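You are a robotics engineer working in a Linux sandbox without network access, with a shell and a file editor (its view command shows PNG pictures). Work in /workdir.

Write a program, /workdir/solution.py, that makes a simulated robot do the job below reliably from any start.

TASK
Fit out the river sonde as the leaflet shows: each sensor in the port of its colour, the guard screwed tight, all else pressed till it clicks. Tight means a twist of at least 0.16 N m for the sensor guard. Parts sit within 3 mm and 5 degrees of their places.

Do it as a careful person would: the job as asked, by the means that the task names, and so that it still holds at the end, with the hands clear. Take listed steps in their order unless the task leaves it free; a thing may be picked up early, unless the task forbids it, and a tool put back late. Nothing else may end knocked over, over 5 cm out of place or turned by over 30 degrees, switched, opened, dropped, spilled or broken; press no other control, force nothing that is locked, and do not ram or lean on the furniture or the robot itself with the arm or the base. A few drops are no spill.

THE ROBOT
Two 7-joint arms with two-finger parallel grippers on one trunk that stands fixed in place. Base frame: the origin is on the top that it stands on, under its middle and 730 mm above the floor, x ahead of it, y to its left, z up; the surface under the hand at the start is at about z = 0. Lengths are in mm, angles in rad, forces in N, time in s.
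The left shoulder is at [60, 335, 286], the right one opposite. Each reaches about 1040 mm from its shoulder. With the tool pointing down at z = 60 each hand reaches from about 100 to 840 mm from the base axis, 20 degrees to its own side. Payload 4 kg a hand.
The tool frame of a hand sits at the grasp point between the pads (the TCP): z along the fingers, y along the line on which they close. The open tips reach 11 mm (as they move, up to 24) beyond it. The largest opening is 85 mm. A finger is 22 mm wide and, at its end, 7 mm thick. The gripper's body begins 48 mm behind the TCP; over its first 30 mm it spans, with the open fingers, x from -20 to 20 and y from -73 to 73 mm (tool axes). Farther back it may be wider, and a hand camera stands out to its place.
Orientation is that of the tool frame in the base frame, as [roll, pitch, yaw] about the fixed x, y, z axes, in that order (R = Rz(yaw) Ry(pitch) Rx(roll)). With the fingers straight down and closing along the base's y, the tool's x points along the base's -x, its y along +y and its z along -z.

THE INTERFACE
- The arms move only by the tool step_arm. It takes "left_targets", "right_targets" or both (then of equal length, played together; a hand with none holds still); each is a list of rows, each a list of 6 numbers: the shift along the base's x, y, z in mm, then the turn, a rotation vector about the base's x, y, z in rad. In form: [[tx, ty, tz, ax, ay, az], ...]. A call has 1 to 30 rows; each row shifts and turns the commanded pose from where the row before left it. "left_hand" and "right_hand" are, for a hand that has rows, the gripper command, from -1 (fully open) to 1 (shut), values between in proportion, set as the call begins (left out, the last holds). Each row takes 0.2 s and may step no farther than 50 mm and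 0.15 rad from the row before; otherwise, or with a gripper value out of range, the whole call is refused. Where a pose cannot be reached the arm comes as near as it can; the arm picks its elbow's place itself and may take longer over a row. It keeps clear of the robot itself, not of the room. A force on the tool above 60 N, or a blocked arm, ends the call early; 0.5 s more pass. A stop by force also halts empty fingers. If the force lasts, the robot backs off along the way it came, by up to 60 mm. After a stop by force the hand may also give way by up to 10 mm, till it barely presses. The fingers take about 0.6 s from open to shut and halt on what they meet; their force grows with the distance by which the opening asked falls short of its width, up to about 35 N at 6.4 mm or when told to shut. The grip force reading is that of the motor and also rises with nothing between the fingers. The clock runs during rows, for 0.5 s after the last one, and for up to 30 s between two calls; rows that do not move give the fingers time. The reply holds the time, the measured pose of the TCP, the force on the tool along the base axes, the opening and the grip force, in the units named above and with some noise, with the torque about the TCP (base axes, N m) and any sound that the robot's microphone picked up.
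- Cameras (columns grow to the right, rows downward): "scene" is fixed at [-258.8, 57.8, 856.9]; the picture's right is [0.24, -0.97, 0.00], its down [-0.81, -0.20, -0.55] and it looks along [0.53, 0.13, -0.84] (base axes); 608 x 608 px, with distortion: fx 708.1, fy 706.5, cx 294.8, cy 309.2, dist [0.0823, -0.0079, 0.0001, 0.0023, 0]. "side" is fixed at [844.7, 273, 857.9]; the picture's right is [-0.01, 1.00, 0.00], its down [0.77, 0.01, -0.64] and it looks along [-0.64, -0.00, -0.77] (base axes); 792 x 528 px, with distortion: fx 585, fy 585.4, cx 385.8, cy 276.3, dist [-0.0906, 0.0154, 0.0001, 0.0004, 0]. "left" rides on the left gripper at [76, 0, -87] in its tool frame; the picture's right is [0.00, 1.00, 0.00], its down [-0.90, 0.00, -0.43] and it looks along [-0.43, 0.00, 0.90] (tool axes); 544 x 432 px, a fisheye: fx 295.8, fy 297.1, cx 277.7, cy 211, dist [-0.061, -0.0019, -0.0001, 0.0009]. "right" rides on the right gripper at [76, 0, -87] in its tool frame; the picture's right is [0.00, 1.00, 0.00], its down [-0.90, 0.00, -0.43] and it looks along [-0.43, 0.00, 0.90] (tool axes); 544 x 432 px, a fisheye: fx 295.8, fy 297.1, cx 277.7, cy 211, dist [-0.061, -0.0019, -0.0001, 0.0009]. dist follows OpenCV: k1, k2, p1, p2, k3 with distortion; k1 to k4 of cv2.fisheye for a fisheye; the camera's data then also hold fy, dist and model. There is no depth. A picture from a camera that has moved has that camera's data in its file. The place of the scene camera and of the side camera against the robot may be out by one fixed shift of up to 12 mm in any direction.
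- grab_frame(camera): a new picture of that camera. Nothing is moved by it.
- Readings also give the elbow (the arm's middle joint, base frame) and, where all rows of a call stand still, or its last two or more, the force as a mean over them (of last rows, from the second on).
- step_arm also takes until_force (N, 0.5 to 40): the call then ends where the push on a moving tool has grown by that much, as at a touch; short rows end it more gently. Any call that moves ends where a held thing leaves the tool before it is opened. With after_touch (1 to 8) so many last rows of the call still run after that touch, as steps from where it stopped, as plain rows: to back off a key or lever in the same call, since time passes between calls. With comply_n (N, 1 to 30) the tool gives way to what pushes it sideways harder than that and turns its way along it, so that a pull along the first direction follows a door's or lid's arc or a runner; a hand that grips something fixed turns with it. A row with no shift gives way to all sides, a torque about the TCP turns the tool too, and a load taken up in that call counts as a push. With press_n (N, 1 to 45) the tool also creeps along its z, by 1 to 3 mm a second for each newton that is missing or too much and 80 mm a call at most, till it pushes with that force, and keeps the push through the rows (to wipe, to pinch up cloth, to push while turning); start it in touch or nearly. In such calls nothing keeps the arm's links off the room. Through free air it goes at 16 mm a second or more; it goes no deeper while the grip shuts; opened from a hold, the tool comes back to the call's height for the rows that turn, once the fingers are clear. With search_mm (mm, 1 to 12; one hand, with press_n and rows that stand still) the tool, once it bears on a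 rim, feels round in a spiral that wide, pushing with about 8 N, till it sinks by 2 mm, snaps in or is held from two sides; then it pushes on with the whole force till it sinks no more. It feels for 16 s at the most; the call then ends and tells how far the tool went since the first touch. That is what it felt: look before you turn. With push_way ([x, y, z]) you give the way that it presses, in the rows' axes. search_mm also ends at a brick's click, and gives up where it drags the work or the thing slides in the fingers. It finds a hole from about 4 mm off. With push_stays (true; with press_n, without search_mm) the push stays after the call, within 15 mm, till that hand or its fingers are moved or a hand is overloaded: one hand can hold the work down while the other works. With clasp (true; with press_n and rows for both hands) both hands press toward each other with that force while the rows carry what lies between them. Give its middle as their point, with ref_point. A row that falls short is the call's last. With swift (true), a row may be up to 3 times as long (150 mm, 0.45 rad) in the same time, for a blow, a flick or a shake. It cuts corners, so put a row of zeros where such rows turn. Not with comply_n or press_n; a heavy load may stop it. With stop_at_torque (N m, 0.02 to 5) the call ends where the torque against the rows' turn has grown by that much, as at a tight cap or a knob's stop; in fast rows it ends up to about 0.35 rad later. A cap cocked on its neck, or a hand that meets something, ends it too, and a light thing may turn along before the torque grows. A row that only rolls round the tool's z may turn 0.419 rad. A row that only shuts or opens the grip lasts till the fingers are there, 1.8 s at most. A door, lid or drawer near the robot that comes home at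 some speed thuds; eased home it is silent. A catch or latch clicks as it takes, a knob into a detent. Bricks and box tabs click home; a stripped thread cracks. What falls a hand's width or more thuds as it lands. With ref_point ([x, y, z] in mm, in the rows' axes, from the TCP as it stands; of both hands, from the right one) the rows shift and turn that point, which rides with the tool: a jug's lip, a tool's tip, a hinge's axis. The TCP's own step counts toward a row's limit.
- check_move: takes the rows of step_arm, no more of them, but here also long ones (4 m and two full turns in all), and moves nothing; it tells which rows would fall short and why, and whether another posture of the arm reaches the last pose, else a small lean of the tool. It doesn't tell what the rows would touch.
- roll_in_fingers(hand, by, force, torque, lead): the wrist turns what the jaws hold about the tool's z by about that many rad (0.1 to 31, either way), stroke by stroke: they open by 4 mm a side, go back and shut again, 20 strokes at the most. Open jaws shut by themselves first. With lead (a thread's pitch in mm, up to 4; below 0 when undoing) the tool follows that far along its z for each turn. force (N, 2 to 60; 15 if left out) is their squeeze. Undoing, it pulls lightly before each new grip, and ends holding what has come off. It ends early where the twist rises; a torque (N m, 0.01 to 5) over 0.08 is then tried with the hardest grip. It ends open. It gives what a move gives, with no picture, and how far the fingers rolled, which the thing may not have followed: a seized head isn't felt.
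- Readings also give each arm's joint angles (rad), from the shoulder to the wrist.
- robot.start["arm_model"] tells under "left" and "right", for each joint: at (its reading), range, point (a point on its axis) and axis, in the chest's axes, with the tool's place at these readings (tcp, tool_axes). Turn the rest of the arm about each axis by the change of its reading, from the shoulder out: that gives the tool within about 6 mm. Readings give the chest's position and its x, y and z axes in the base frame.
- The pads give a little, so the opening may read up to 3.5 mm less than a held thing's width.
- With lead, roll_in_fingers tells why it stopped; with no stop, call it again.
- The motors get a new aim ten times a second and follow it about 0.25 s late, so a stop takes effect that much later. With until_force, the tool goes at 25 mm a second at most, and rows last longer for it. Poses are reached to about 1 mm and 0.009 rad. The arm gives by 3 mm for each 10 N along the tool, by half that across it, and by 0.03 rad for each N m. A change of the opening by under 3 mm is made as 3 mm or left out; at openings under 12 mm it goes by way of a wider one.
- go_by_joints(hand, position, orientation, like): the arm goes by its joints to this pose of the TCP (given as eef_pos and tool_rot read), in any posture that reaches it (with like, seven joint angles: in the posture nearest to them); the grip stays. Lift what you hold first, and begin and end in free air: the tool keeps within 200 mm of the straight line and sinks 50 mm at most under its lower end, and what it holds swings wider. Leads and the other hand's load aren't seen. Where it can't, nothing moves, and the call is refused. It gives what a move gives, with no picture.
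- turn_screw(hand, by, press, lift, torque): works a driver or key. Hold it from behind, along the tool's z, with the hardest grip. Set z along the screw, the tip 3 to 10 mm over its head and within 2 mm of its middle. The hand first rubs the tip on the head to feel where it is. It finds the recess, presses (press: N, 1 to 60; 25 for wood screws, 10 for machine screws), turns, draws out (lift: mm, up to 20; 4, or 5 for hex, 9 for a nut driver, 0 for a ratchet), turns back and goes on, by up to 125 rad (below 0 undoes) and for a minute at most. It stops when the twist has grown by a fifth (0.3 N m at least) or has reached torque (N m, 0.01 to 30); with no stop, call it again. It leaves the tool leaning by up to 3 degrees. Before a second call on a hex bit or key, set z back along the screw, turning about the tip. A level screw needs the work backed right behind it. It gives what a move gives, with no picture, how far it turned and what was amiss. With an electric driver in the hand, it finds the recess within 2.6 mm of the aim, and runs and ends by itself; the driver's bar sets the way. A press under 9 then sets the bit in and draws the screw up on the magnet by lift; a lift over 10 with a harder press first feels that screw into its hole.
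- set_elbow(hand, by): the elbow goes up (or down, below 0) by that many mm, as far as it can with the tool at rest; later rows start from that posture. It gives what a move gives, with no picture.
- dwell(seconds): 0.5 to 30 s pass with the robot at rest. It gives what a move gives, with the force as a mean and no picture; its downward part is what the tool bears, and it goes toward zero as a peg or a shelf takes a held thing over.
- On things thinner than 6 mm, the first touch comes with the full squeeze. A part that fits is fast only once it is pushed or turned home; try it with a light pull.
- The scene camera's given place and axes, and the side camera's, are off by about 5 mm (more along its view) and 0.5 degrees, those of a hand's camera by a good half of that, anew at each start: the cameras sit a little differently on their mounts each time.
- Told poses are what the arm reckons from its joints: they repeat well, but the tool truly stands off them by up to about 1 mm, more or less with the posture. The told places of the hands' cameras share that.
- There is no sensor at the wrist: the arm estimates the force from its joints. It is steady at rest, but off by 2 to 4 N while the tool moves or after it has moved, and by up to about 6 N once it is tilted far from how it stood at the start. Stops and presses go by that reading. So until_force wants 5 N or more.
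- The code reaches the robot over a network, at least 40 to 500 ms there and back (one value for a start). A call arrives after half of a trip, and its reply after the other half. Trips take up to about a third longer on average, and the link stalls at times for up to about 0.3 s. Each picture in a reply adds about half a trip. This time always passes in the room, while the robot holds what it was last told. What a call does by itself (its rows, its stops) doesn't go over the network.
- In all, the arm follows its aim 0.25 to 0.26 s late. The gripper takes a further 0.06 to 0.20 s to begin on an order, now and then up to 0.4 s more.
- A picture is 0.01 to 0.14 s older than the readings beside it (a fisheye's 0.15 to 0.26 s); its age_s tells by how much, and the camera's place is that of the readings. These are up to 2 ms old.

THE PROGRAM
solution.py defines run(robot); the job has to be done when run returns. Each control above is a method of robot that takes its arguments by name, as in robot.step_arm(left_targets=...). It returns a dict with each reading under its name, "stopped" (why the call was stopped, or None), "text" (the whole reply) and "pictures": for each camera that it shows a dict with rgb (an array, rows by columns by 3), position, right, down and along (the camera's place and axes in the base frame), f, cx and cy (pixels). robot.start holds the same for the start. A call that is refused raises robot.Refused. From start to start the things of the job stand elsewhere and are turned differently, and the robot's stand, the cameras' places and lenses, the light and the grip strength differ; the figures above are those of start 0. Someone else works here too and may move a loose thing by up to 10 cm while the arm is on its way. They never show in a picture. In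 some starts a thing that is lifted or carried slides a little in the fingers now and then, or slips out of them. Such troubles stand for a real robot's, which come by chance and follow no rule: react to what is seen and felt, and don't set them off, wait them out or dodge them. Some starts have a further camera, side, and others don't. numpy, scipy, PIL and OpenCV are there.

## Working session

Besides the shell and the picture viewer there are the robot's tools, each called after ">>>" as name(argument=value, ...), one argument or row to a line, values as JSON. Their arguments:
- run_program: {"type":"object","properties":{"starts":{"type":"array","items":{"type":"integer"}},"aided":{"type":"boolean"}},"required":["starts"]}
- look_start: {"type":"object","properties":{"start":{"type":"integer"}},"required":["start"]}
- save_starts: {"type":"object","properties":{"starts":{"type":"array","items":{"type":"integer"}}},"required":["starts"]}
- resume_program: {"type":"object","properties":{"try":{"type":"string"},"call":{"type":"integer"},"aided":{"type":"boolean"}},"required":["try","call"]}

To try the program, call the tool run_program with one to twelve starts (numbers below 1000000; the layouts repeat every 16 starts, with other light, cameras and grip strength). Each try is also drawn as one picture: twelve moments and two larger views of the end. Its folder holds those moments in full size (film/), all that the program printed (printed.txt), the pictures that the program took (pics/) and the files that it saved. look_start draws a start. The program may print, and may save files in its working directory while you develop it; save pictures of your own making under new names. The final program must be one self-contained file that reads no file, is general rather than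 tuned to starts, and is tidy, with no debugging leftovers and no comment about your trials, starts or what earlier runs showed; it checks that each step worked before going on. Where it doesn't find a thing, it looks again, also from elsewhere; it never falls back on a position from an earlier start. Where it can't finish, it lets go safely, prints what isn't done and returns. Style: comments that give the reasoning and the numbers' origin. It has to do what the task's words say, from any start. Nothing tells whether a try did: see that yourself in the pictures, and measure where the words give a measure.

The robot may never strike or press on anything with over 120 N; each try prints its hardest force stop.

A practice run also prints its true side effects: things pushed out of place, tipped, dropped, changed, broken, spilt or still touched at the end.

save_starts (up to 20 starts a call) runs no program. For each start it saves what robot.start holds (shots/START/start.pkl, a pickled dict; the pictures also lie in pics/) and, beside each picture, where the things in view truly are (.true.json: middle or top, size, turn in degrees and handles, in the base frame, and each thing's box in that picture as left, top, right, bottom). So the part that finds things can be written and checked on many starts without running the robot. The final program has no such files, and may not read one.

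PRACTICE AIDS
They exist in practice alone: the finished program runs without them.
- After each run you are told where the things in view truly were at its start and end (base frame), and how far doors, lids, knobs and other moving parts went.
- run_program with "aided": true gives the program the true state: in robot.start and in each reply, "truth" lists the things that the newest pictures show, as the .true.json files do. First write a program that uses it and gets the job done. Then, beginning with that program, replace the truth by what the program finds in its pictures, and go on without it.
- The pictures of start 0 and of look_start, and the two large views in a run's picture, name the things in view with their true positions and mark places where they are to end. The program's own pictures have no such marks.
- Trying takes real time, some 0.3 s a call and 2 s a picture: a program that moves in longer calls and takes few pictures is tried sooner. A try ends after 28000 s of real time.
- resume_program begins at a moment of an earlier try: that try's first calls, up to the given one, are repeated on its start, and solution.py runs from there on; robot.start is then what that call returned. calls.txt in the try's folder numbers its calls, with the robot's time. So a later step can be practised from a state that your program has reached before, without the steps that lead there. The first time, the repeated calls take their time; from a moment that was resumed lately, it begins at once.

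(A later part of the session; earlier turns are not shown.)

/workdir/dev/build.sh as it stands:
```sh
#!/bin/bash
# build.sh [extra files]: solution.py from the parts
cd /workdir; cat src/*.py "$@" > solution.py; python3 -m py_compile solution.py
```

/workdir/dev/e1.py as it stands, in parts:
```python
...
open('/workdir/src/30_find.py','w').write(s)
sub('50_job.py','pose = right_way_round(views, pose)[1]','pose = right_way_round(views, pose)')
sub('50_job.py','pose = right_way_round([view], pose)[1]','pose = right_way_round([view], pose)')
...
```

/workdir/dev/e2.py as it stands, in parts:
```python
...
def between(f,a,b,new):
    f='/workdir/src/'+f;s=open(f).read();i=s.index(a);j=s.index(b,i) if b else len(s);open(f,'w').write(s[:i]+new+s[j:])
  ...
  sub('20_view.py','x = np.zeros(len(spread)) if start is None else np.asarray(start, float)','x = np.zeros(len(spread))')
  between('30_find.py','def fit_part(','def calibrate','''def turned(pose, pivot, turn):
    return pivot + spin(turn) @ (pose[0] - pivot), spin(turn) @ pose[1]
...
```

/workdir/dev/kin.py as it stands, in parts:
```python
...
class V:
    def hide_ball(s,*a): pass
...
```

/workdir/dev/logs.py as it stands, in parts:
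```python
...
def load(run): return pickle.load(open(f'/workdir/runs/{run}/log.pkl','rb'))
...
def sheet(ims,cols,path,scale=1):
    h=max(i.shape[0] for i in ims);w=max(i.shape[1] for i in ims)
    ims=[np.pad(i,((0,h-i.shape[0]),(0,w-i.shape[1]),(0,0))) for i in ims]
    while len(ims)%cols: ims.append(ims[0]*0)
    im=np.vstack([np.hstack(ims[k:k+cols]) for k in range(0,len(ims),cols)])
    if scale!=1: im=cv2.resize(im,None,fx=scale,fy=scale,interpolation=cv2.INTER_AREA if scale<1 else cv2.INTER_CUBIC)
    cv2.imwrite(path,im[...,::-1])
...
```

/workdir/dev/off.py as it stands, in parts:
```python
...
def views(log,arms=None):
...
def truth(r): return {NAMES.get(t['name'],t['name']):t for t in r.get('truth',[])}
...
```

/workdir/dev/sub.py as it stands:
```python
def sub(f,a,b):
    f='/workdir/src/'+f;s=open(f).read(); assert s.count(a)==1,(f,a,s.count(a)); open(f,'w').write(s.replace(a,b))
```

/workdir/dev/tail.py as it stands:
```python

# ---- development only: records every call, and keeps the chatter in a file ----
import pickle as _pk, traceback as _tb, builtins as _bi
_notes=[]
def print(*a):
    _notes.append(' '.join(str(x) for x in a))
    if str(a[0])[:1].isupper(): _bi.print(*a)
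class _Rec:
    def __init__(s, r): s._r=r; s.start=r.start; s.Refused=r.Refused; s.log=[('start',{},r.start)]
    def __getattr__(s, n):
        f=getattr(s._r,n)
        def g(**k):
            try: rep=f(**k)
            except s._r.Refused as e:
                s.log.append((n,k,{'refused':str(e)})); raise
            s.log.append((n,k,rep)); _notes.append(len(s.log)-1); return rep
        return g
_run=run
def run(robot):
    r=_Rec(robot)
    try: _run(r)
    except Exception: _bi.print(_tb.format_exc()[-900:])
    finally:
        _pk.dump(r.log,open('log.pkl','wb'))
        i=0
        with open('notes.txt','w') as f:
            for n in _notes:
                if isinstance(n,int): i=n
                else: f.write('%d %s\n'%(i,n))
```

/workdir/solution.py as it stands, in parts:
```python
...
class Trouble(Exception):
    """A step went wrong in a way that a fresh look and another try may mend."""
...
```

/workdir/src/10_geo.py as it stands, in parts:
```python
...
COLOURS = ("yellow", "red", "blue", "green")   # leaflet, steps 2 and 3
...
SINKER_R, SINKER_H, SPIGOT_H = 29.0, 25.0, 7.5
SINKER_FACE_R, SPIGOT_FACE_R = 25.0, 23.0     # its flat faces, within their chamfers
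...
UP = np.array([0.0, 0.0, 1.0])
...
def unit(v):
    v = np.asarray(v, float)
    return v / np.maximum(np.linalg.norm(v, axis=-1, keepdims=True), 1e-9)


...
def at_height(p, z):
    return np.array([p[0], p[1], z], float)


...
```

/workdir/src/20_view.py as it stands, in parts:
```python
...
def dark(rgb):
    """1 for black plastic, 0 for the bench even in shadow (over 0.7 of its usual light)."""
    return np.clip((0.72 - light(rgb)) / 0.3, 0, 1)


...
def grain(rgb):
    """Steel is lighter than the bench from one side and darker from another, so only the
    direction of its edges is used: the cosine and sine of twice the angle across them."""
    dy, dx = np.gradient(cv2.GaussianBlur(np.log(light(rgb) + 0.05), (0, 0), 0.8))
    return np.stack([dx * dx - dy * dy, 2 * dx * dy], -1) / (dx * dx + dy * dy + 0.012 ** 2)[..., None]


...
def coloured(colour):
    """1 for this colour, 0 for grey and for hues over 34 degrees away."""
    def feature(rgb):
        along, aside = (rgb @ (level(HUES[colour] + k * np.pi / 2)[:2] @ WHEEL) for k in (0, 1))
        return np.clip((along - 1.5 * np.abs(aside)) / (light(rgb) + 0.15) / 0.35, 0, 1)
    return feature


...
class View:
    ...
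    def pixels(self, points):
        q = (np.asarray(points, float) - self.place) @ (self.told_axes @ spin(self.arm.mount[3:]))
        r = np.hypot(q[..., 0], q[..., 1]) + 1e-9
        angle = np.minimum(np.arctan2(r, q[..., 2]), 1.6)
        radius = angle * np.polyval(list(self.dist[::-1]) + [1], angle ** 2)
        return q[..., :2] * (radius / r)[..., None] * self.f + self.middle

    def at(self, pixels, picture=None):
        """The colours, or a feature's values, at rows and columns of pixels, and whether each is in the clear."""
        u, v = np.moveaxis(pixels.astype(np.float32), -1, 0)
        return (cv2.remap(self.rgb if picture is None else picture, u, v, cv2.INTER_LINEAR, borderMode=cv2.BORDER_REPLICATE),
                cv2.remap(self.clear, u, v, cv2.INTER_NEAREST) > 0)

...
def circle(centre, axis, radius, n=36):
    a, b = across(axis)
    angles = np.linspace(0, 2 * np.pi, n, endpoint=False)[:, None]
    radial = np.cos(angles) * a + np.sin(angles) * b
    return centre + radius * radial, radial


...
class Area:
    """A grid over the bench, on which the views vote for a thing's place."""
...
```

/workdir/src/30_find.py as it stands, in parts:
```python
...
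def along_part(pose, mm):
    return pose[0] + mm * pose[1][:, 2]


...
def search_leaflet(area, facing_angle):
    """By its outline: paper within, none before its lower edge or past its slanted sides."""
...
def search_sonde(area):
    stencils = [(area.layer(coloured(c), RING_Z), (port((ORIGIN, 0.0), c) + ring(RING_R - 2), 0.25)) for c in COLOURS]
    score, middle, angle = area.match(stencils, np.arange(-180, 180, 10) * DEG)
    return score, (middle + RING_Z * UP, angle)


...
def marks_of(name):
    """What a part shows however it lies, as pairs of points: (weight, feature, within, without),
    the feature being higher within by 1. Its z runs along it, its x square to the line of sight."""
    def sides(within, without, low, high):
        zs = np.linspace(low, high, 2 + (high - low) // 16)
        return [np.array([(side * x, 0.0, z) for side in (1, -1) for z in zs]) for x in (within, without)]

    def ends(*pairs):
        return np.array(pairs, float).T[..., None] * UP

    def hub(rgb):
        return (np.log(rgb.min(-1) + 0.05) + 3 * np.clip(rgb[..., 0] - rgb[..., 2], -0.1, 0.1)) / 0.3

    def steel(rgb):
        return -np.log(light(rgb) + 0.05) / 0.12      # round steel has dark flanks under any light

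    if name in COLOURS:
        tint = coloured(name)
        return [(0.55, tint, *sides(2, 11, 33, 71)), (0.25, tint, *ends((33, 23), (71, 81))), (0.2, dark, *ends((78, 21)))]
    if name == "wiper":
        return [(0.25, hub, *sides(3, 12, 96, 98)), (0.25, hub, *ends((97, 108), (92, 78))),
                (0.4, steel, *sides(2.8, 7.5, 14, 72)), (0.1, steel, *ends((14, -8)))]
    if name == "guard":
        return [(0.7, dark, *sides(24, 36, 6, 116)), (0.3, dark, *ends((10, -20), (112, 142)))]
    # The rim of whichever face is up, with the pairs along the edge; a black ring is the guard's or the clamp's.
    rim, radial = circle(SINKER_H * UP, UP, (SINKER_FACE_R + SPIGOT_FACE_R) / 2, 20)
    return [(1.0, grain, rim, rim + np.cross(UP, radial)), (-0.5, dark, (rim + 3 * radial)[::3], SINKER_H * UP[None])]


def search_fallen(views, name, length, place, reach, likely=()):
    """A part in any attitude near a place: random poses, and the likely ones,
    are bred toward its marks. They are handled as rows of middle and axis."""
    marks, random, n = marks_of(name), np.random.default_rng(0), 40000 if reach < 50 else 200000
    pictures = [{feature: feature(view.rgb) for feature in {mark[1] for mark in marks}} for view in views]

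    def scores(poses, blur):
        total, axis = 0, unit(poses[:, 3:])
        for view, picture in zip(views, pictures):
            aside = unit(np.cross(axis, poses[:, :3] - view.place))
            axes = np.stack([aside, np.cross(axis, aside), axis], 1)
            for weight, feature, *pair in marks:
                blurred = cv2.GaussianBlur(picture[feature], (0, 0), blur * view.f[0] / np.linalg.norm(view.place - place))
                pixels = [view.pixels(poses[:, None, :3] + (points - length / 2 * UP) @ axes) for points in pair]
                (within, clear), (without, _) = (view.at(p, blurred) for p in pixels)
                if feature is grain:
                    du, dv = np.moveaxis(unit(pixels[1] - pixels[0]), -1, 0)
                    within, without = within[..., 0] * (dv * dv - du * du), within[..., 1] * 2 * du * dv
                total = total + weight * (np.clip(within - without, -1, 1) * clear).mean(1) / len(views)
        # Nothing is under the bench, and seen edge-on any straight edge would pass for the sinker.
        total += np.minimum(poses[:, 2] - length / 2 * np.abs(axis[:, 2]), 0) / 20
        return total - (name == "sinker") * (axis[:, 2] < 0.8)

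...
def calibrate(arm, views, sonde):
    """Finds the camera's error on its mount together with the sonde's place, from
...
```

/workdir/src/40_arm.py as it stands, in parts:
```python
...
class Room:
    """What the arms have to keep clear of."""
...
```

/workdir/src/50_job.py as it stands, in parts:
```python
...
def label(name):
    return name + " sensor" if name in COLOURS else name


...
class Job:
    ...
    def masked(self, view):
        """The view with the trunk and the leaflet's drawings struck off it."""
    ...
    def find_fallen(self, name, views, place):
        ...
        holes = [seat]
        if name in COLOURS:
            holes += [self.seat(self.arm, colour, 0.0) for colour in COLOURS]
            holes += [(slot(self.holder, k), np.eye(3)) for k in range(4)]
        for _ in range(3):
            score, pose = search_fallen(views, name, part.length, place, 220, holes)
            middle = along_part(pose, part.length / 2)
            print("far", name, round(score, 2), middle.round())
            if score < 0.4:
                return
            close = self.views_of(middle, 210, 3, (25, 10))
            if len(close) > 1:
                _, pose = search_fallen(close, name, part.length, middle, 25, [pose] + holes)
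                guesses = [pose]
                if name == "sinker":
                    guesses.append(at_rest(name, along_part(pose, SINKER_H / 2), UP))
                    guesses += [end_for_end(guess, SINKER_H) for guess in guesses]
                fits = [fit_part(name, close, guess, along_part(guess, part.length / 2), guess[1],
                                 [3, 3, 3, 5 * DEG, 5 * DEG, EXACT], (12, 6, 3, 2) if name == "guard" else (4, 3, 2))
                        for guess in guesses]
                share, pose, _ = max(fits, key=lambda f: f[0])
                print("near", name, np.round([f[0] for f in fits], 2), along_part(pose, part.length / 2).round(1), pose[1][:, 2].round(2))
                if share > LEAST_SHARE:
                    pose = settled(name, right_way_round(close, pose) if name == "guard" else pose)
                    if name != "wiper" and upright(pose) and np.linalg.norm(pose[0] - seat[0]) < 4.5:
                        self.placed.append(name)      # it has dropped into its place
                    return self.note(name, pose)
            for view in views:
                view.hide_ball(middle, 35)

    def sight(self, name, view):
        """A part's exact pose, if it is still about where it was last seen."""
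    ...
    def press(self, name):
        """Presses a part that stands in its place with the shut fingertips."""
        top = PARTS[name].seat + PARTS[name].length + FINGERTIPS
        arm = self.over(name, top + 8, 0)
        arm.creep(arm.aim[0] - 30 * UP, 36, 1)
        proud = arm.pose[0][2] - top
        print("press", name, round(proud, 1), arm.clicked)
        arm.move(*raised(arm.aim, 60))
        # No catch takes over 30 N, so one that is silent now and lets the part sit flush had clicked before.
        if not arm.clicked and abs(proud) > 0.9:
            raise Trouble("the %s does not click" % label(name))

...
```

View /workdir/dev/o.png

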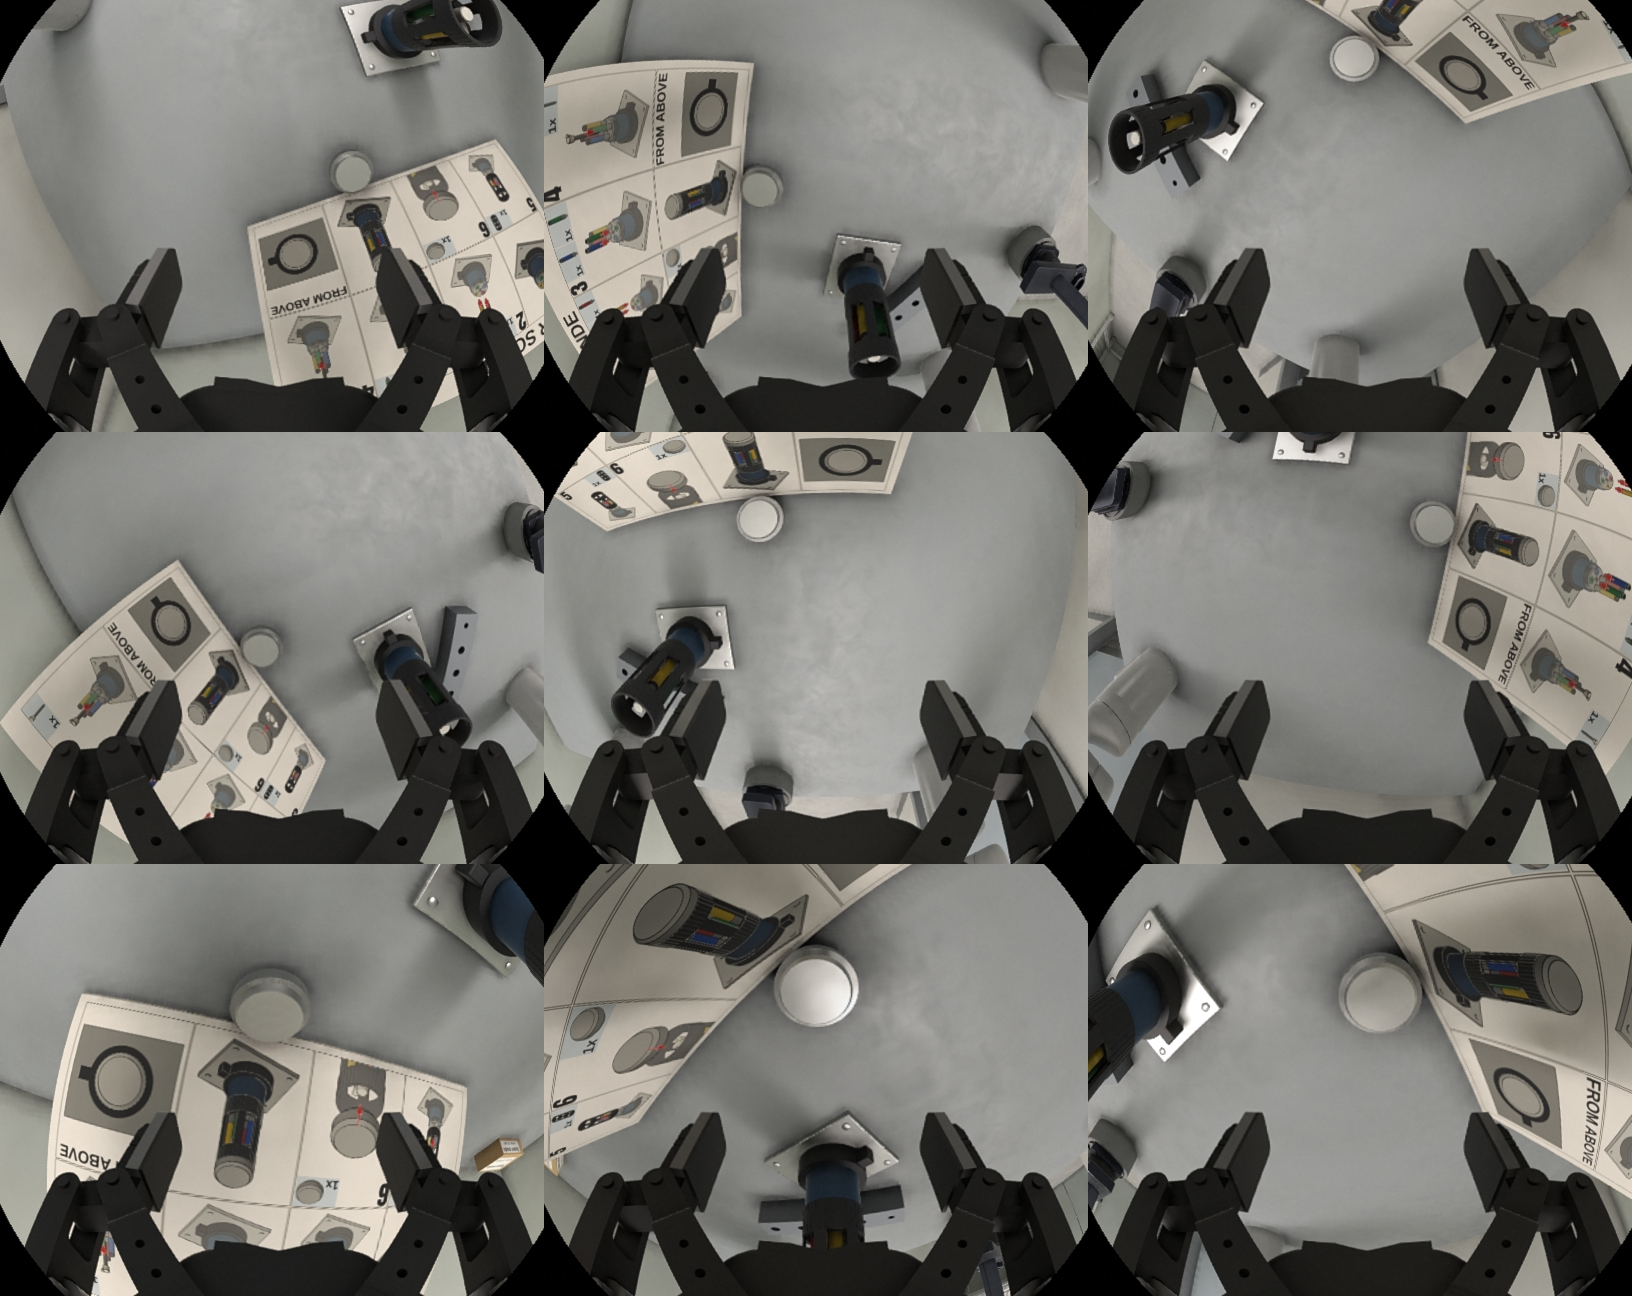

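```bash
cd /workdir/dev && python3 - <<'E'
from sub import sub
from e2 import between
sub('30_find.py','''    """What a part shows however it lies, as pairs of points: (weight, feature, within, without),
    the feature being higher within by 1. Its z runs along it, its x square to the line of sight."""''',
'''    """What a part shows however it lies, as pairs of points: (weight, feature, within, without), the feature
    being 1 within, and 0 without if that is given. Its z runs along it, its x square to the line of sight."""''')
sub('30_find.py','''    if name in COLOURS:
        tint = coloured(name)''','''    def patterned(rgb):
        return np.maximum(np.linalg.norm(grain(rgb), axis=-1), dark(rgb))

    if name in COLOURS:
        tint = coloured(name)''')
between('30_find.py','''    # The rim of whichever face is up''','''def search_fallen''','''    # The rim of whichever face is up, with the pairs along the edge, and a plain face within it.
    rim, radial = circle(SINKER_H * UP, UP, (SINKER_FACE_R + SPIGOT_FACE_R) / 2, 20)
    return [(1.0, grain, rim, rim + np.cross(UP, radial)), (-0.7, patterned, (rim - np.tile([[8], [16]], (10, 1)) * radial))]


''')
between('30_find.py','''                (within, clear), (without, _) =''','''        # Nothing is under''','''                value, clear = view.at(pixels[0], blurred)
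                if feature is grain:
                    du, dv = np.moveaxis(unit(pixels[1] - pixels[0]), -1, 0)
                    value = value[..., 0] * (dv * dv - du * du) - value[..., 1] * 2 * du * dv
                elif len(pair) > 1:
                    value = value - view.at(pixels[1], blurred)[0]
                total = total + weight * (np.clip(value, -1, 1) * clear).mean(1) / len(views)
''')
E
../dev/build.sh; cat > t30.py <<'E'
"far search for the sinker on recorded views"
from off import *
import pickle,os,sys
def cases():
    out=[]
    for run in sys.argv[1:]:
        L=load(run);V=views(L);N=[l.split() for l in open(f'/workdir/runs/{run}/notes.txt')]
        m=S.search_sonde(S.Area(V[:2]))[1];J=S.Job.__new__(S.Job);J.room=S.Room();J.room.leaflet=S.search_leaflet(S.Area(V[:2],cell=4),m[1])[1]
        for side in('left','right'):
            W=[v for v in V[2:10] if v.arm.side==side];S.calibrate(W[0].arm,W,S.search_sonde(S.Area(W,m[0][:2],20,25,cell=1))[1])
        for k,l in enumerate(N):
            if l[1:3]==['far','sinker'] and N[k-1][1]=='stock':
                W=[J.masked(v) for v in V if v.i<=int(l[0])][-3:]
                t=[v.truth['sinker'] for v in V if v.i>=W[0].i and 'sinker' in v.truth][0]
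                # where they look
                A=sum(np.eye(3)-np.outer(d,d) for v in W for d in [v.tool[1]@[-np.sin(12*S.DEG),0,np.cos(12*S.DEG)]])
                place=np.mean([v.tool[0]+v.tool[1]@(S.CAMERA+380*np.array([-np.sin(12*S.DEG),0,np.cos(12*S.DEG)])) for v in W],0)
                out.append((run,l[0],W,t,S.at_height(place,0),W[0].arm.sonde))
    return out
def one(c):
    run,i,W,t,place,sonde=c;c0=np.array(t['centre']);T=time.time();res=[]
    for k in range(3):
        s,p=S.search_fallen(W,'sinker',25,place,220,[(S.at_height(sonde[0],182.5),np.eye(3))]);m=S.along_part(p,12.5)
        res.append('%.2f %s'%(s,'HIT %.0f'%np.linalg.norm(m-c0) if np.linalg.norm(m-c0)<25 else m.round()))
        for v in W: v.hide_ball(m,35)
    return f"{run} {i} tilt {t['tilt']} off {np.abs(c0-place)[:2].max():.0f} {res} {time.time()-T:.0f}s"
if __name__=='__main__':
    from multiprocessing import Pool
    C=cases()
    def f(k): return one(C[k])
    with Pool(2) as p:
        for r in p.imap(f,range(len(C))): print(r,flush=True)
E
OMP_NUM_THREADS=1 python3 t30.py 022_start48 023_start0 023_start1 023_start4
```

```text
023_start0 595 tilt 0 off 83 ['0.81 HIT 1', '0.33 HIT 13', '0.26 [ 49. -15.  12.]'] 14s
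023_start1 392 tilt 0 off 9 ['0.82 HIT 2', '0.34 HIT 12', '0.20 HIT 25'] 13s
023_start4 384 tilt 180 off 75 ['0.43 HIT 3', '0.27 HIT 13', '0.18 [279.  44. 112.]'] 13s
023_start4 435 tilt 180 off 162 ['0.29 HIT 6', '0.27 HIT 15', '0.18 HIT 14'] 14s
023_start4 492 tilt 180 off 162 ['0.17 HIT 8', '0.28 HIT 13', '0.16 [ 91. -29.  41.]'] 14s
023_start4 548 tilt 180 off 376 ['0.24 [267. 194.  23.]', '0.25 [282. 223.  12.]', '0.25 [295. 223.  21.]'] 14s
023_start4 588 tilt 180 off 178 ['0.44 HIT 2', '0.23 HIT 14', '0.17 [407. 131.  11.]'] 14s
023_start4 638 tilt 180 off 291 ['0.24 [356.  18.  92.]', '0.22 [51.  5. 13.]', '0.24 [309. 136.  98.]'] 14s
023_start4 691 tilt 180 off 75 ['0.45 HIT 3', '0.29 HIT 12', '0.17 HIT 19'] 14s
```

```bash
cd /workdir/dev && python3 - <<'E'
from sub import sub
sub('50_job.py','''            if score < 0.4:
                return
            close =''','''            if score < 0.25:      # about the best that the bare bench gives
                return
            close =''')
sub('50_job.py','''                _, pose = search_fallen(close, name''','''                score, pose = search_fallen(close, name''')
sub('50_job.py','''print("near", name, np.round''','''print("near", name, round(score, 2), np.round''')
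sub('50_job.py','''        # No catch takes over 30 N,''','''        if proud < -5:
            self.placed.remove(name)
            del self.room.things[name]
            raise Trouble("the %s is not in its place" % label(name))
        # No catch takes over 30 N,''')
E
cd ..; dev/build.sh dev/tail.py; cp solution.py dev/versions/025.py
```

```text
(no output)
```

>>> run_program(
  starts=[52,53,54,55,56,57,58,59,60,61,62,63],
)

```text
start 52: the program ran to its end; ended at 659 s after 278 calls; force stops 0; side effects: none; picture: runs/025_start52/film.png
truly, at the start (base frame, mm): pH sensor middle [239.0, 145.0, 47.0], turned -117.0 degrees; conductivity sensor middle [276.0, 217.0, 47.0], turned -117.0 degrees; optical sensor middle [221.0, 110.0, 47.0], turned -117.0 degrees; turbidity sensor middle [258.0, 181.0, 47.0], turned -117.0 degrees; sensor wiper middle [210.0, 71.0, 58.0], turned -117.0 degrees; sensor guard middle [220.0, -146.0, 29.0], turned 52.0 degrees; steel sinker middle [419.0, -123.0, 13.0], turned -40.0 degrees; seal packet middle [640.0, 540.0, 20.0], turned -86.0 degrees; sonde leaflet middle [583.0, 12.0, 133.0], turned -93.0 degrees; sensor holder middle [239.0, 145.0, 19.0], turned -117.0 degrees
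truly, at the end (base frame, mm): pH sensor middle [309.0, 91.0, 113.0], turned -46.0 degrees; conductivity sensor middle [309.0, 69.0, 113.0], turned 120.0 degrees; optical sensor middle [331.0, 69.0, 113.0], turned 179.0 degrees; turbidity sensor middle [331.0, 91.0, 113.0], turned -90.0 degrees; sensor wiper middle [327.0, 80.0, 124.0], turned -91.0 degrees; sensor guard middle [320.0, 80.0, 129.0], turned 59.0 degrees; steel sinker middle [320.0, 80.0, 195.0], turned -40.0 degrees; sensor holder middle [239.0, 145.0, 19.0], turned -117.0 degrees; sonde leaflet middle [583.0, 12.0, 133.0], turned -93.0 degrees
The sonde is fitted out.

start 53: the program ran to its end; ended at 1319 s after 647 calls; force stops 0; side effects: none; picture: runs/025_start53/film.png
truly, at the start (base frame, mm): pH sensor middle [196.0, 330.0, 47.0], turned -98.0 degrees; conductivity sensor middle [207.0, 409.0, 47.0], turned -98.0 degrees; optical sensor middle [190.0, 290.0, 47.0], turned -98.0 degrees; turbidity sensor middle [201.0, 370.0, 47.0], turned -98.0 degrees; sensor wiper middle [192.0, 250.0, 58.0], turned -98.0 degrees; sensor guard middle [184.0, -26.0, 29.0], turned -178.0 degrees; steel sinker middle [198.0, -129.0, 13.0], turned -156.0 degrees; sonde leaflet middle [438.0, 183.0, 133.0], turned -79.0 degrees; seal packet middle [540.0, 540.0, 20.0], turned -86.0 degrees; sensor holder middle [196.0, 330.0, 19.0], turned -98.0 degrees
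truly, at the end (base frame, mm): pH sensor middle [209.0, 91.0, 113.0], turned 102.0 degrees; conductivity sensor middle [209.0, 69.0, 113.0], turned -163.0 degrees; optical sensor middle [231.0, 69.0, 113.0], turned -77.0 degrees; turbidity sensor middle [231.0, 91.0, 113.0], turned 73.0 degrees; sensor wiper middle [227.0, 80.0, 124.0], turned -93.0 degrees; sensor guard middle [220.0, 80.0, 129.0], turned -60.0 degrees; steel sinker middle [220.0, 80.0, 195.0], turned -141.0 degrees; sonde leaflet middle [438.0, 183.0, 133.0], turned -79.0 degrees; sensor holder middle [196.0, 330.0, 19.0], turned -98.0 degrees
Trouble: the green sensor is not where it was
Trouble: the guard is not where it was
Trouble: the guard is not where it was
Trouble: the guard is not where it was
Trouble: the guard is not where it was
Trouble: the guard is not where it was
Trouble: the guard is not where it was
Trouble: the guard is not where it was
Trouble: the guard is not where it was
Trouble: the guard is nowhere to be seen
Trouble: the guard is not where it was
Trouble: the guard is not where it was
Trouble: the guard is not where it was
Trouble: the guard is not where it was
Trouble: the guard is nowhere to be seen
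The sonde is fitted out.

start 54: the program ran to its end; ended at 561 s after 259 calls; force stops 0; side effects: none; picture: runs/025_start54/film.png
truly, at the start (base frame, mm): pH sensor middle [489.0, 184.0, 47.0], turned -157.0 degrees; conductivity sensor middle [563.0, 215.0, 47.0], turned -157.0 degrees; optical sensor middle [452.0, 168.0, 47.0], turned -157.0 degrees; turbidity sensor middle [526.0, 199.0, 47.0], turned -157.0 degrees; sensor wiper middle [419.0, 145.0, 58.0], turned -157.0 degrees; sensor guard middle [262.0, -18.0, 29.0], turned -148.0 degrees; steel sinker middle [130.0, 156.0, 13.0], turned -123.0 degrees; sonde leaflet middle [436.0, -134.0, 133.0], turned -138.0 degrees; sensor holder middle [489.0, 184.0, 19.0], turned -157.0 degrees
truly, at the end (base frame, mm): pH sensor middle [283.0, 129.0, 113.0], turned 104.0 degrees; conductivity sensor middle [267.0, 113.0, 113.0], turned -151.0 degrees; optical sensor middle [283.0, 98.0, 113.0], turned -151.0 degrees; turbidity sensor middle [298.0, 113.0, 113.0], turned -136.0 degrees; sensor wiper middle [288.0, 108.0, 124.0], turned -135.0 degrees; sensor guard middle [283.0, 113.0, 129.0], turned 60.0 degrees; steel sinker middle [283.0, 113.0, 195.0], turned -168.0 degrees; sonde leaflet middle [436.0, -134.0, 133.0], turned -138.0 degrees; sensor holder middle [489.0, 184.0, 19.0], turned -157.0 degrees
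The sonde is fitted out.

start 55: the program ran to its end; ended at 563 s after 274 calls; force stops 0; side effects: none; picture: runs/025_start55/film.png
truly, at the start (base frame, mm): pH sensor middle [400.0, 317.0, 47.0], turned -70.0 degrees; conductivity sensor middle [373.0, 392.0, 47.0], turned -70.0 degrees; optical sensor middle [414.0, 280.0, 47.0], turned -70.0 degrees; turbidity sensor middle [387.0, 355.0, 47.0], turned -70.0 degrees; sensor wiper middle [436.0, 245.0, 58.0], turned -70.0 degrees; sensor guard middle [445.0, 26.0, 29.0], turned 85.0 degrees; steel sinker middle [379.0, -150.0, 13.0], turned 121.0 degrees; sensor holder middle [400.0, 317.0, 19.0], turned -70.0 degrees; sonde leaflet middle [615.0, 41.0, 133.0], turned -88.0 degrees; seal packet middle [640.0, 540.0, 20.0], turned -86.0 degrees
truly, at the end (base frame, mm): pH sensor middle [309.0, 91.0, 113.0], turned -31.0 degrees; conductivity sensor middle [309.0, 69.0, 113.0], turned 134.0 degrees; optical sensor middle [331.0, 69.0, 113.0], turned -76.0 degrees; turbidity sensor middle [331.0, 91.0, 113.0], turned -92.0 degrees; sensor wiper middle [327.0, 80.0, 124.0], turned -93.0 degrees; sensor guard middle [320.0, 80.0, 129.0], turned 60.0 degrees; steel sinker middle [320.0, 80.0, 195.0], turned 136.0 degrees; sonde leaflet middle [615.0, 41.0, 133.0], turned -88.0 degrees; sensor holder middle [400.0, 317.0, 19.0], turned -70.0 degrees
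The sonde is fitted out.

start 56: the program ran to its end; ended at 675 s after 298 calls; force stops 0; side effects: none; picture: runs/025_start56/film.png
truly, at the start (base frame, mm): pH sensor middle [325.0, 231.0, 47.0], turned -167.0 degrees; conductivity sensor middle [403.0, 249.0, 47.0], turned -167.0 degrees; optical sensor middle [286.0, 222.0, 47.0], turned -167.0 degrees; turbidity sensor middle [364.0, 240.0, 47.0], turned -167.0 degrees; sensor wiper middle [249.0, 205.0, 58.0], turned -167.0 degrees; sensor guard middle [197.0, -21.0, 29.0], turned -89.0 degrees; steel sinker middle [72.0, 148.0, 13.0], turned -16.0 degrees; sonde leaflet middle [444.0, -77.0, 133.0], turned -138.0 degrees; sensor holder middle [325.0, 231.0, 19.0], turned -167.0 degrees
truly, at the end (base frame, mm): pH sensor middle [283.0, 129.0, 113.0], turned 106.0 degrees; conductivity sensor middle [267.0, 113.0, 113.0], turned 136.0 degrees; optical sensor middle [283.0, 98.0, 113.0], turned -149.0 degrees; turbidity sensor middle [298.0, 113.0, 113.0], turned -134.0 degrees; sensor wiper middle [288.0, 108.0, 124.0], turned -135.0 degrees; sensor guard middle [283.0, 113.0, 129.0], turned 33.0 degrees; steel sinker middle [283.0, 113.0, 195.0], turned -61.0 degrees; sensor holder middle [325.0, 231.0, 19.0], turned -167.0 degrees; sonde leaflet middle [444.0, -77.0, 133.0], turned -138.0 degrees
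The sonde is fitted out.

start 57: the program ran to its end; ended at 608 s after 272 calls; force stops 0; side effects: none; picture: runs/025_start57/film.png
truly, at the start (base frame, mm): pH sensor middle [130.0, 141.0, 47.0], turned -68.0 degrees; conductivity sensor middle [100.0, 215.0, 47.0], turned -68.0 degrees; optical sensor middle [146.0, 104.0, 47.0], turned -68.0 degrees; turbidity sensor middle [115.0, 178.0, 47.0], turned -68.0 degrees; sensor wiper middle [168.0, 71.0, 58.0], turned -68.0 degrees; sensor guard middle [270.0, 122.0, 29.0], turned -77.0 degrees; steel sinker middle [280.0, -152.0, 13.0], turned -69.0 degrees; sonde leaflet middle [508.0, -10.0, 133.0], turned -95.0 degrees; seal packet middle [540.0, 440.0, 20.0], turned -86.0 degrees; sensor holder middle [130.0, 141.0, 19.0], turned -68.0 degrees
truly, at the end (base frame, mm): pH sensor middle [209.0, -9.0, 113.0], turned -30.0 degrees; conductivity sensor middle [209.0, -31.0, 113.0], turned 32.0 degrees; optical sensor middle [231.0, -31.0, 113.0], turned -120.0 degrees; turbidity sensor middle [231.0, -9.0, 113.0], turned -66.0 degrees; sensor wiper middle [227.0, -20.0, 124.0], turned -91.0 degrees; sensor guard middle [220.0, -20.0, 129.0], turned -60.0 degrees; steel sinker middle [220.0, -20.0, 195.0], turned -39.0 degrees; sensor holder middle [130.0, 141.0, 19.0], turned -68.0 degrees; sonde leaflet middle [508.0, -10.0, 133.0], turned -95.0 degrees
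The sonde is fitted out.

start 58: the program ran to its end; ended at 656 s after 315 calls; force stops 0; side effects: none; picture: runs/025_start58/film.png
truly, at the start (base frame, mm): pH sensor middle [304.0, 349.0, 47.0], turned -123.0 degrees; conductivity sensor middle [348.0, 416.0, 47.0], turned -123.0 degrees; optical sensor middle [283.0, 315.0, 47.0], turned -123.0 degrees; turbidity sensor middle [326.0, 383.0, 47.0], turned -123.0 degrees; sensor wiper middle [268.0, 277.0, 58.0], turned -123.0 degrees; sensor guard middle [191.0, 36.0, 29.0], turned -31.0 degrees; steel sinker middle [294.0, -250.0, 13.0], turned -57.0 degrees; seal packet middle [590.0, 590.0, 20.0], turned -86.0 degrees; sonde leaflet middle [500.0, 58.0, 133.0], turned -93.0 degrees; sensor holder middle [304.0, 349.0, 19.0], turned -123.0 degrees
truly, at the end (base frame, mm): pH sensor middle [259.0, 141.0, 113.0], turned 151.0 degrees; conductivity sensor middle [259.0, 119.0, 113.0], turned 91.0 degrees; optical sensor middle [281.0, 119.0, 113.0], turned -134.0 degrees; turbidity sensor middle [281.0, 141.0, 113.0], turned 106.0 degrees; sensor wiper middle [277.0, 129.0, 124.0], turned -99.0 degrees; sensor guard middle [270.0, 130.0, 129.0], turned -75.0 degrees; steel sinker middle [270.0, 130.0, 195.0], turned -13.0 degrees; sonde leaflet middle [500.0, 58.0, 133.0], turned -93.0 degrees; sensor holder middle [305.0, 349.0, 19.0], turned -122.0 degrees
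The sonde is fitted out.

start 59: the program ran to its end; ended at 592 s after 284 calls; force stops 0; side effects: none; picture: runs/025_start59/film.png
truly, at the start (base frame, mm): pH sensor middle [272.0, 249.0, 47.0], turned -60.0 degrees; conductivity sensor middle [233.0, 318.0, 47.0], turned -60.0 degrees; optical sensor middle [292.0, 214.0, 47.0], turned -60.0 degrees; turbidity sensor middle [252.0, 283.0, 47.0], turned -60.0 degrees; sensor wiper middle [319.0, 183.0, 58.0], turned -60.0 degrees; sensor guard middle [251.0, -297.0, 29.0], turned 179.0 degrees; steel sinker middle [237.0, -72.0, 13.0], turned 128.0 degrees; sonde leaflet middle [573.0, 59.0, 133.0], turned -91.0 degrees; seal packet middle [590.0, 490.0, 20.0], turned -86.0 degrees; sensor holder middle [272.0, 249.0, 19.0], turned -60.0 degrees
truly, at the end (base frame, mm): pH sensor middle [259.0, 41.0, 113.0], turned -15.0 degrees; conductivity sensor middle [259.0, 19.0, 113.0], turned -121.0 degrees; optical sensor middle [281.0, 19.0, 113.0], turned -106.0 degrees; turbidity sensor middle [281.0, 41.0, 113.0], turned -90.0 degrees; sensor wiper middle [277.0, 30.0, 124.0], turned -90.0 degrees; sensor guard middle [270.0, 30.0, 129.0], turned 59.0 degrees; steel sinker middle [270.0, 30.0, 195.0], turned -172.0 degrees; sensor holder middle [272.0, 249.0, 19.0], turned -60.0 degrees; sonde leaflet middle [573.0, 59.0, 133.0], turned -91.0 degrees
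Trouble: the guard is not where it was
The sonde is fitted out.

start 60: the program ran to its end; ended at 663 s after 329 calls; force stops 0; side effects: none; picture: runs/025_start60/film.png
truly, at the start (base frame, mm): pH sensor middle [184.0, 210.0, 47.0], turned -65.0 degrees; conductivity sensor middle [150.0, 282.0, 47.0], turned -65.0 degrees; optical sensor middle [202.0, 173.0, 47.0], turned -65.0 degrees; turbidity sensor middle [167.0, 246.0, 47.0], turned -65.0 degrees; sensor wiper middle [226.0, 141.0, 58.0], turned -65.0 degrees; sensor guard middle [259.0, -184.0, 29.0], turned 59.0 degrees; steel sinker middle [134.0, -228.0, 13.0], turned 66.0 degrees; sonde leaflet middle [484.0, -107.0, 133.0], turned -98.0 degrees; seal packet middle [540.0, 440.0, 20.0], turned -86.0 degrees; sensor holder middle [184.0, 210.0, 19.0], turned -65.0 degrees
truly, at the end (base frame, mm): pH sensor middle [209.0, -9.0, 113.0], turned -31.0 degrees; conductivity sensor middle [209.0, -31.0, 113.0], turned -167.0 degrees; optical sensor middle [231.0, -31.0, 113.0], turned -62.0 degrees; turbidity sensor middle [231.0, -9.0, 113.0], turned -106.0 degrees; sensor wiper middle [227.0, -20.0, 124.0], turned -91.0 degrees; sensor guard middle [220.0, -20.0, 129.0], turned 46.0 degrees; steel sinker middle [220.0, -20.0, 195.0], turned 59.0 degrees; sonde leaflet middle [484.0, -107.0, 133.0], turned -98.0 degrees; sensor holder middle [185.0, 210.0, 19.0], turned -65.0 degrees
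Trouble: the part slipped out of the left hand
The sonde is fitted out.

start 61: the program ran to its end; ended at 569 s after 285 calls; force stops 0; side effects: none; picture: runs/025_start61/film.png
truly, at the start (base frame, mm): pH sensor middle [221.0, 171.0, 47.0], turned -110.0 degrees; conductivity sensor middle [248.0, 246.0, 47.0], turned -110.0 degrees; optical sensor middle [208.0, 133.0, 47.0], turned -110.0 degrees; turbidity sensor middle [235.0, 209.0, 47.0], turned -110.0 degrees; sensor wiper middle [202.0, 93.0, 58.0], turned -110.0 degrees; sensor guard middle [419.0, 59.0, 29.0], turned 76.0 degrees; steel sinker middle [436.0, -135.0, 13.0], turned -36.0 degrees; sonde leaflet middle [604.0, 139.0, 133.0], turned -91.0 degrees; sensor holder middle [221.0, 171.0, 19.0], turned -110.0 degrees; seal packet middle [640.0, 540.0, 20.0], turned -86.0 degrees
truly, at the end (base frame, mm): pH sensor middle [309.0, 91.0, 113.0], turned 141.0 degrees; conductivity sensor middle [309.0, 69.0, 113.0], turned -77.0 degrees; optical sensor middle [331.0, 69.0, 113.0], turned -122.0 degrees; turbidity sensor middle [331.0, 91.0, 113.0], turned -92.0 degrees; sensor wiper middle [327.0, 80.0, 124.0], turned -89.0 degrees; sensor guard middle [320.0, 80.0, 129.0], turned -59.0 degrees; steel sinker middle [320.0, 80.0, 195.0], turned 24.0 degrees; sensor holder middle [221.0, 171.0, 19.0], turned -110.0 degrees; sonde leaflet middle [604.0, 139.0, 133.0], turned -91.0 degrees
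The sonde is fitted out.

start 62: the program ran to its end; ended at 669 s after 317 calls; force stops 0; side effects: none; picture: runs/025_start62/film.png
truly, at the start (base frame, mm): pH sensor middle [152.0, 170.0, 47.0], turned -75.0 degrees; conductivity sensor middle [131.0, 247.0, 47.0], turned -75.0 degrees; optical sensor middle [162.0, 131.0, 47.0], turned -75.0 degrees; turbidity sensor middle [142.0, 208.0, 47.0], turned -75.0 degrees; sensor wiper middle [180.0, 95.0, 58.0], turned -75.0 degrees; sensor guard middle [171.0, -177.0, 29.0], turned 131.0 degrees; steel sinker middle [311.0, -166.0, 13.0], turned 154.0 degrees; sonde leaflet middle [485.0, -78.0, 133.0], turned -85.0 degrees; seal packet middle [540.0, 440.0, 20.0], turned -86.0 degrees; sensor holder middle [152.0, 170.0, 19.0], turned -75.0 degrees
truly, at the end (base frame, mm): pH sensor middle [209.0, -9.0, 113.0], turned -29.0 degrees; conductivity sensor middle [209.0, -31.0, 113.0], turned -164.0 degrees; optical sensor middle [231.0, -31.0, 113.0], turned -119.0 degrees; turbidity sensor middle [231.0, -9.0, 113.0], turned -104.0 degrees; sensor wiper middle [227.0, -20.0, 124.0], turned -90.0 degrees; sensor guard middle [220.0, -20.0, 129.0], turned -27.0 degrees; steel sinker middle [220.0, -20.0, 195.0], turned 139.0 degrees; sonde leaflet middle [485.0, -78.0, 133.0], turned -85.0 degrees; sensor holder middle [152.0, 170.0, 19.0], turned -75.0 degrees
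Trouble: the guard is not where it was
The sonde is fitted out.

start 63: the program ran to its end; ended at 758 s after 451 calls; force stops 0; side effects: none; picture: runs/025_start63/film.png
truly, at the start (base frame, mm): pH sensor middle [337.0, 231.0, 47.0], turned -85.0 degrees; conductivity sensor middle [330.0, 311.0, 47.0], turned -85.0 degrees; optical sensor middle [341.0, 191.0, 47.0], turned -85.0 degrees; turbidity sensor middle [334.0, 271.0, 47.0], turned -85.0 degrees; sensor wiper middle [353.0, 152.0, 58.0], turned -85.0 degrees; sensor guard middle [133.0, 59.0, 29.0], turned 10.0 degrees; steel sinker middle [178.0, -205.0, 13.0], turned 77.0 degrees; sonde leaflet middle [525.0, 37.0, 133.0], turned -95.0 degrees; sensor holder middle [337.0, 231.0, 19.0], turned -85.0 degrees; seal packet middle [590.0, 490.0, 20.0], turned -86.0 degrees
truly, at the end (base frame, mm): pH sensor middle [259.0, 41.0, 113.0], turned 164.0 degrees; conductivity sensor middle [259.0, 19.0, 113.0], turned -61.0 degrees; optical sensor middle [281.0, 19.0, 113.0], turned -121.0 degrees; turbidity sensor middle [281.0, 41.0, 113.0], turned -91.0 degrees; sensor wiper middle [277.0, 30.0, 124.0], turned -90.0 degrees; sensor guard middle [133.0, 59.0, 29.0], turned 10.0 degrees; steel sinker middle [178.0, -205.0, 13.0], turned 77.0 degrees; sensor holder middle [338.0, 231.0, 19.0], turned -85.0 degrees; sonde leaflet middle [525.0, 37.0, 133.0], turned -95.0 degrees
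Trouble: the guard is not where it was
Trouble: the guard is not where it was
Trouble: the guard is not where it was
Trouble: the guard is not where it was
Trouble: the guard is not where it was
Trouble: neither arm can take the guard
Trouble: the guard is not where it was
Trouble: the guard is not where it was
Trouble: the guard is not where it was
Trouble: neither arm can take the guard
Trouble: neither arm can take the guard
Trouble: the guard is nowhere to be seen
Trouble: the guard is not where it was
Trouble: the guard is not where it was
Trouble: the guard is not where it was
Trouble: the guard is not where it was
Stopped: the guard could not be fitted
Not fitted: guard, sinker
```

```bash
cd /workdir; for s in 53 63 59 62; do echo == $s; grep -E "guard|green" runs/025_start$s/notes.txt | head -48 | cut -c1-90; done
```

```text
== 53
46 stock guard 0.58 [123. -28.  29.]
145 sight green 0.39 0.49 [207.3 408.9   7. ]
145 Trouble: the green sensor is not where it was
158 stock guard 0.6 [123. -80.  29.]
166 sight green 0.39 0.69 [207.7 408.9   7. ]
169 close green right 0.85 True 0.47 12.0
178 hold green 0.88 [-0.2 -0.2 -0. ] [ 0.   0.1 -0. ]
186 touch green 1.3 [0. 0.] False
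187 push green -0.1 True
227 sight guard 0.45 0.06 [210.1 -63.5  29. ]
227 Trouble: the guard is not where it was
237 stock guard 0.79 [127. -24.  29.]
241 sight guard 0.79 0.98 [122.9 -28.4  29. ]
246 sight guard 0.74 0.35 [124.7 -29.3  29. ]
246 Trouble: the guard is not where it was
256 stock guard 0.84 [129. -24.  29.]
260 sight guard 0.79 0.76 [124.6 -28.4  29. ]
265 sight guard 0.75 0.32 [123.9 -29.4  29. ]
265 Trouble: the guard is not where it was
275 stock guard 0.44 [245. -49.  29.]
280 sight guard 0.42 0.32 [218.9 -51.4  29. ]
280 Trouble: the guard is not where it was
290 stock guard 0.38 [245. -53.  29.]
294 sight guard 0.36 0.27 [218.2 -51.7  29. ]
294 Trouble: the guard is not where it was
304 stock guard 0.35 [235.  62.  29.]
312 stock guard 0.33 [170. -45.  29.]
320 stock guard 0.36 [227.  59.  29.]
324 sight guard 0.41 0.18 [253.  101.2  29. ]
324 Trouble: the guard is not where it was
337 stock guard 0.38 [-203. -237.   29.]
346 sight guard 0.02 0.0 [ -88.4 -202.6   29. ]
346 Trouble: the guard is not where it was
356 stock guard 0.36 [201.  67.  29.]
365 stock guard 0.38 [115. -95.  29.]
371 sight guard 0.44 0.26 [154.9 -30.   29. ]
371 Trouble: the guard is not where it was
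381 stock guard 0.32 [ 98. 257.  29.]
389 stock guard 0.33 [ 89. 282.  29.]
399 stock guard 0.33 [ 89. 282.  29.]
409 stock guard 0.3 [231.  59.  29.]
418 stock guard 0.31 [249. 314.  29.]
426 stock guard 0.26 [200.  69.  29.]
426 Trouble: the guard is nowhere to be seen
436 stock guard 0.73 [129. -26.  29.]
442 sight guard 0.79 0.98 [122.8 -28.6  29. ]
447 sight guard 0.73 0.31 [124.5 -28.9  29. ]
447 Trouble: the guard is not where it was
== 63
44 stock guard 0.57 [74. 46. 29.]
136 sight green 0.43 0.72 [330.3 310.9   7. ]
139 close green right 0.72 True 0.47 12.0
153 hold green 0.81 [-0.1  0.2 -0.9] [-0.  -0.1 -0. ]
158 touch green 0.8 [0. 0.] False
159 push green -0.7 True
197 sight guard 0.64 0.23 [96.3 53.6 29. ]
197 Trouble: the guard is not where it was
207 stock guard 0.7 [82. 48. 29.]
212 sight guard 0.62 0.4 [96.5 57.3 29. ]
212 Trouble: the guard is not where it was
222 stock guard 0.45 [264.  34.  29.]
226 sight guard 0.44 0.16 [272.6  37.1  29. ]
226 Trouble: the guard is not where it was
236 stock guard 0.39 [295.  50.  29.]
240 sight guard 0.3 0.18 [274.3  36.6  29. ]
240 Trouble: the guard is not where it was
250 stock guard 0.36 [ 97. -19.  29.]
258 stock guard 0.41 [105. -26.  29.]
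262 sight guard 0.44 0.06 [46.   1.6 29. ]
262 Trouble: the guard is not where it was
272 stock guard 0.49 [111. -21.  29.]
276 Trouble: neither arm can take the guard
286 stock guard 0.39 [188.  -9.  29.]
290 sight guard 0.38 0.13 [183.5   5.4  29. ]
290 Trouble: the guard is not where it was
300 stock guard 0.38 [291.  52.  29.]
304 sight guard 0.42 0.15 [278.8  48.4  29. ]
304 Trouble: the guard is not where it was
314 stock guard 0.41 [288. -60.  29.]
318 sight guard 0.36 0.1 [283.5 -47.3  29. ]
318 Trouble: the guard is not where it was
328 stock guard 0.38 [525. 376.  29.]
328 Trouble: neither arm can take the guard
341 stock guard 0.42 [707. 164.  29.]
341 Trouble: neither arm can take the guard
353 stock guard 0.35 [279. -61.  29.]
361 stock guard 0.34 [230. -57.  29.]
371 stock guard 0.35 [195.   7.  29.]
379 stock guard 0.35 [230. -57.  29.]
387 stock guard 0.35 [259.  -3.  29.]
387 Trouble: the guard is nowhere to be seen
400 stock guard 0.62 [76. 46. 29.]
404 sight guard 0.66 0.18 [95.7 54.1 29. ]
404 Trouble: the guard is not where it was
414 stock guard 0.68 [82. 48. 29.]
418 sight guard 0.6 0.32 [98.6 56.2 29. ]
418 Trouble: the guard is not where it was
== 59
44 stock guard 0.49 [ 303. -358.   29.]
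134 sight green 0.75 0.87 [232.4 317.7   7. ]
137 close green right 0.85 True 0.17 12.0
148 hold green 0.74 [-0.  -0.1 -0.2] [-0.   0.1  0. ]
152 touch green 1.3 [0. 0.] False
153 push green 0.0 True
194 sight guard 0.66 0.23 [ 209.3 -295.5   29. ]
194 Trouble: the guard is not where it was
207 stock guard 0.8 [ 189. -298.   29.]
214 sight guard 0.9 0.97 [ 190.4 -295.9   29. ]
217 close guard left 0.77 True 0.0 58.0
232 hold guard 1.0 [-0.4  0.2 -0.2] [ 0.  -0.3  0. ]
235 touch guard 0.9 [0. 0.] False
250 guard 0.65 [269.7  30.5  69.2]
== 62
45 stock guard 0.48 [ 209. -260.   29.]
137 sight green 0.83 0.95 [132.1 247.1   7. ]
140 close green right 0.92 True 0.47 12.0
153 hold green 0.5 [0.  0.3 0.4] [ 0.  -0.2  0. ]
161 touch green 1.5 [0. 0.] False
162 push green 0.3 True
200 sight guard 0.11 0.11 [ 236.3 -229.3   29. ]
200 Trouble: the guard is not where it was
213 stock guard 0.73 [ 142. -157.   29.]
220 sight guard 0.79 0.9 [ 138.9 -155.1   29. ]
224 sight guard 0.92 0.89 [ 139.7 -155.2   29. ]
227 close guard left 0.97 True 0.3 58.0
243 hold guard 0.83 [-3.1 -1.1  1.1] [-0.   2.6  0. ]
253 touch guard 10.7 [0. 0.] False
256 hold guard 1.0 [-0.2  0.1 -0. ] [-0.  2.  0.]
264 touch guard 0.9 [0. 0.] False
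280 guard 0.66 [219.9 -19.7  69. ]
```

```bash
cd /workdir/dev && cat > v3.py <<'E'
from off import *
ims=[]
for run,ids in (('025_start53',(241,246,442)),('025_start63',(197,212,418))):
    V=views(load(run));ims+=[v.raw for v in V if v.i in ids]
    print([(v.i,v.arm.side,v.tool[0].round(),v.tool[1][:,2].round(2)) for v in V if v.i in ids])
sheet(ims,3,'o.png')
E
python3 v3.py; grep -E "guard" ../runs/025_start53/notes.txt | tail -12
```

```text
[(241, 'right', array([188., -24., 113.]), array([ 0.25,  0.  , -0.97])), (246, 'right', array([186., -26., 113.]), array([-0.25, -0.02, -0.97])), (442, 'right', array([188., -26., 113.]), array([ 0.26, -0.  , -0.97]))]
[(197, 'right', array([134.,  58., 113.]), array([ 0.05,  0.02, -1.  ])), (212, 'right', array([148.,  62., 113.]), array([ 0.1 , -0.24, -0.97])), (418, 'right', array([147.,  63., 113.]), array([ 0.1 , -0.24, -0.96]))]
513 stock guard 0.33 [161. -50.  29.]
521 stock guard 0.32 [ 138. -107.   29.]
531 stock guard 0.35 [ 136. -101.   29.]
539 stock guard 0.34 [ 134. -101.   29.]
547 stock guard 0.34 [121. -93.  29.]
547 Trouble: the guard is nowhere to be seen
557 stock guard 0.74 [123. -24.  29.]
564 sight guard 0.74 1.0 [123.7 -28.6  29. ]
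567 close guard right 1.0 True 0.24 58.0
583 hold guard 0.99 [-6.  -0.2  0.7] [-0.  -0.1 -0. ]
591 touch guard 0.9 [0. 0.] False
606 guard 0.58 [220.   80.3  67.7]
```

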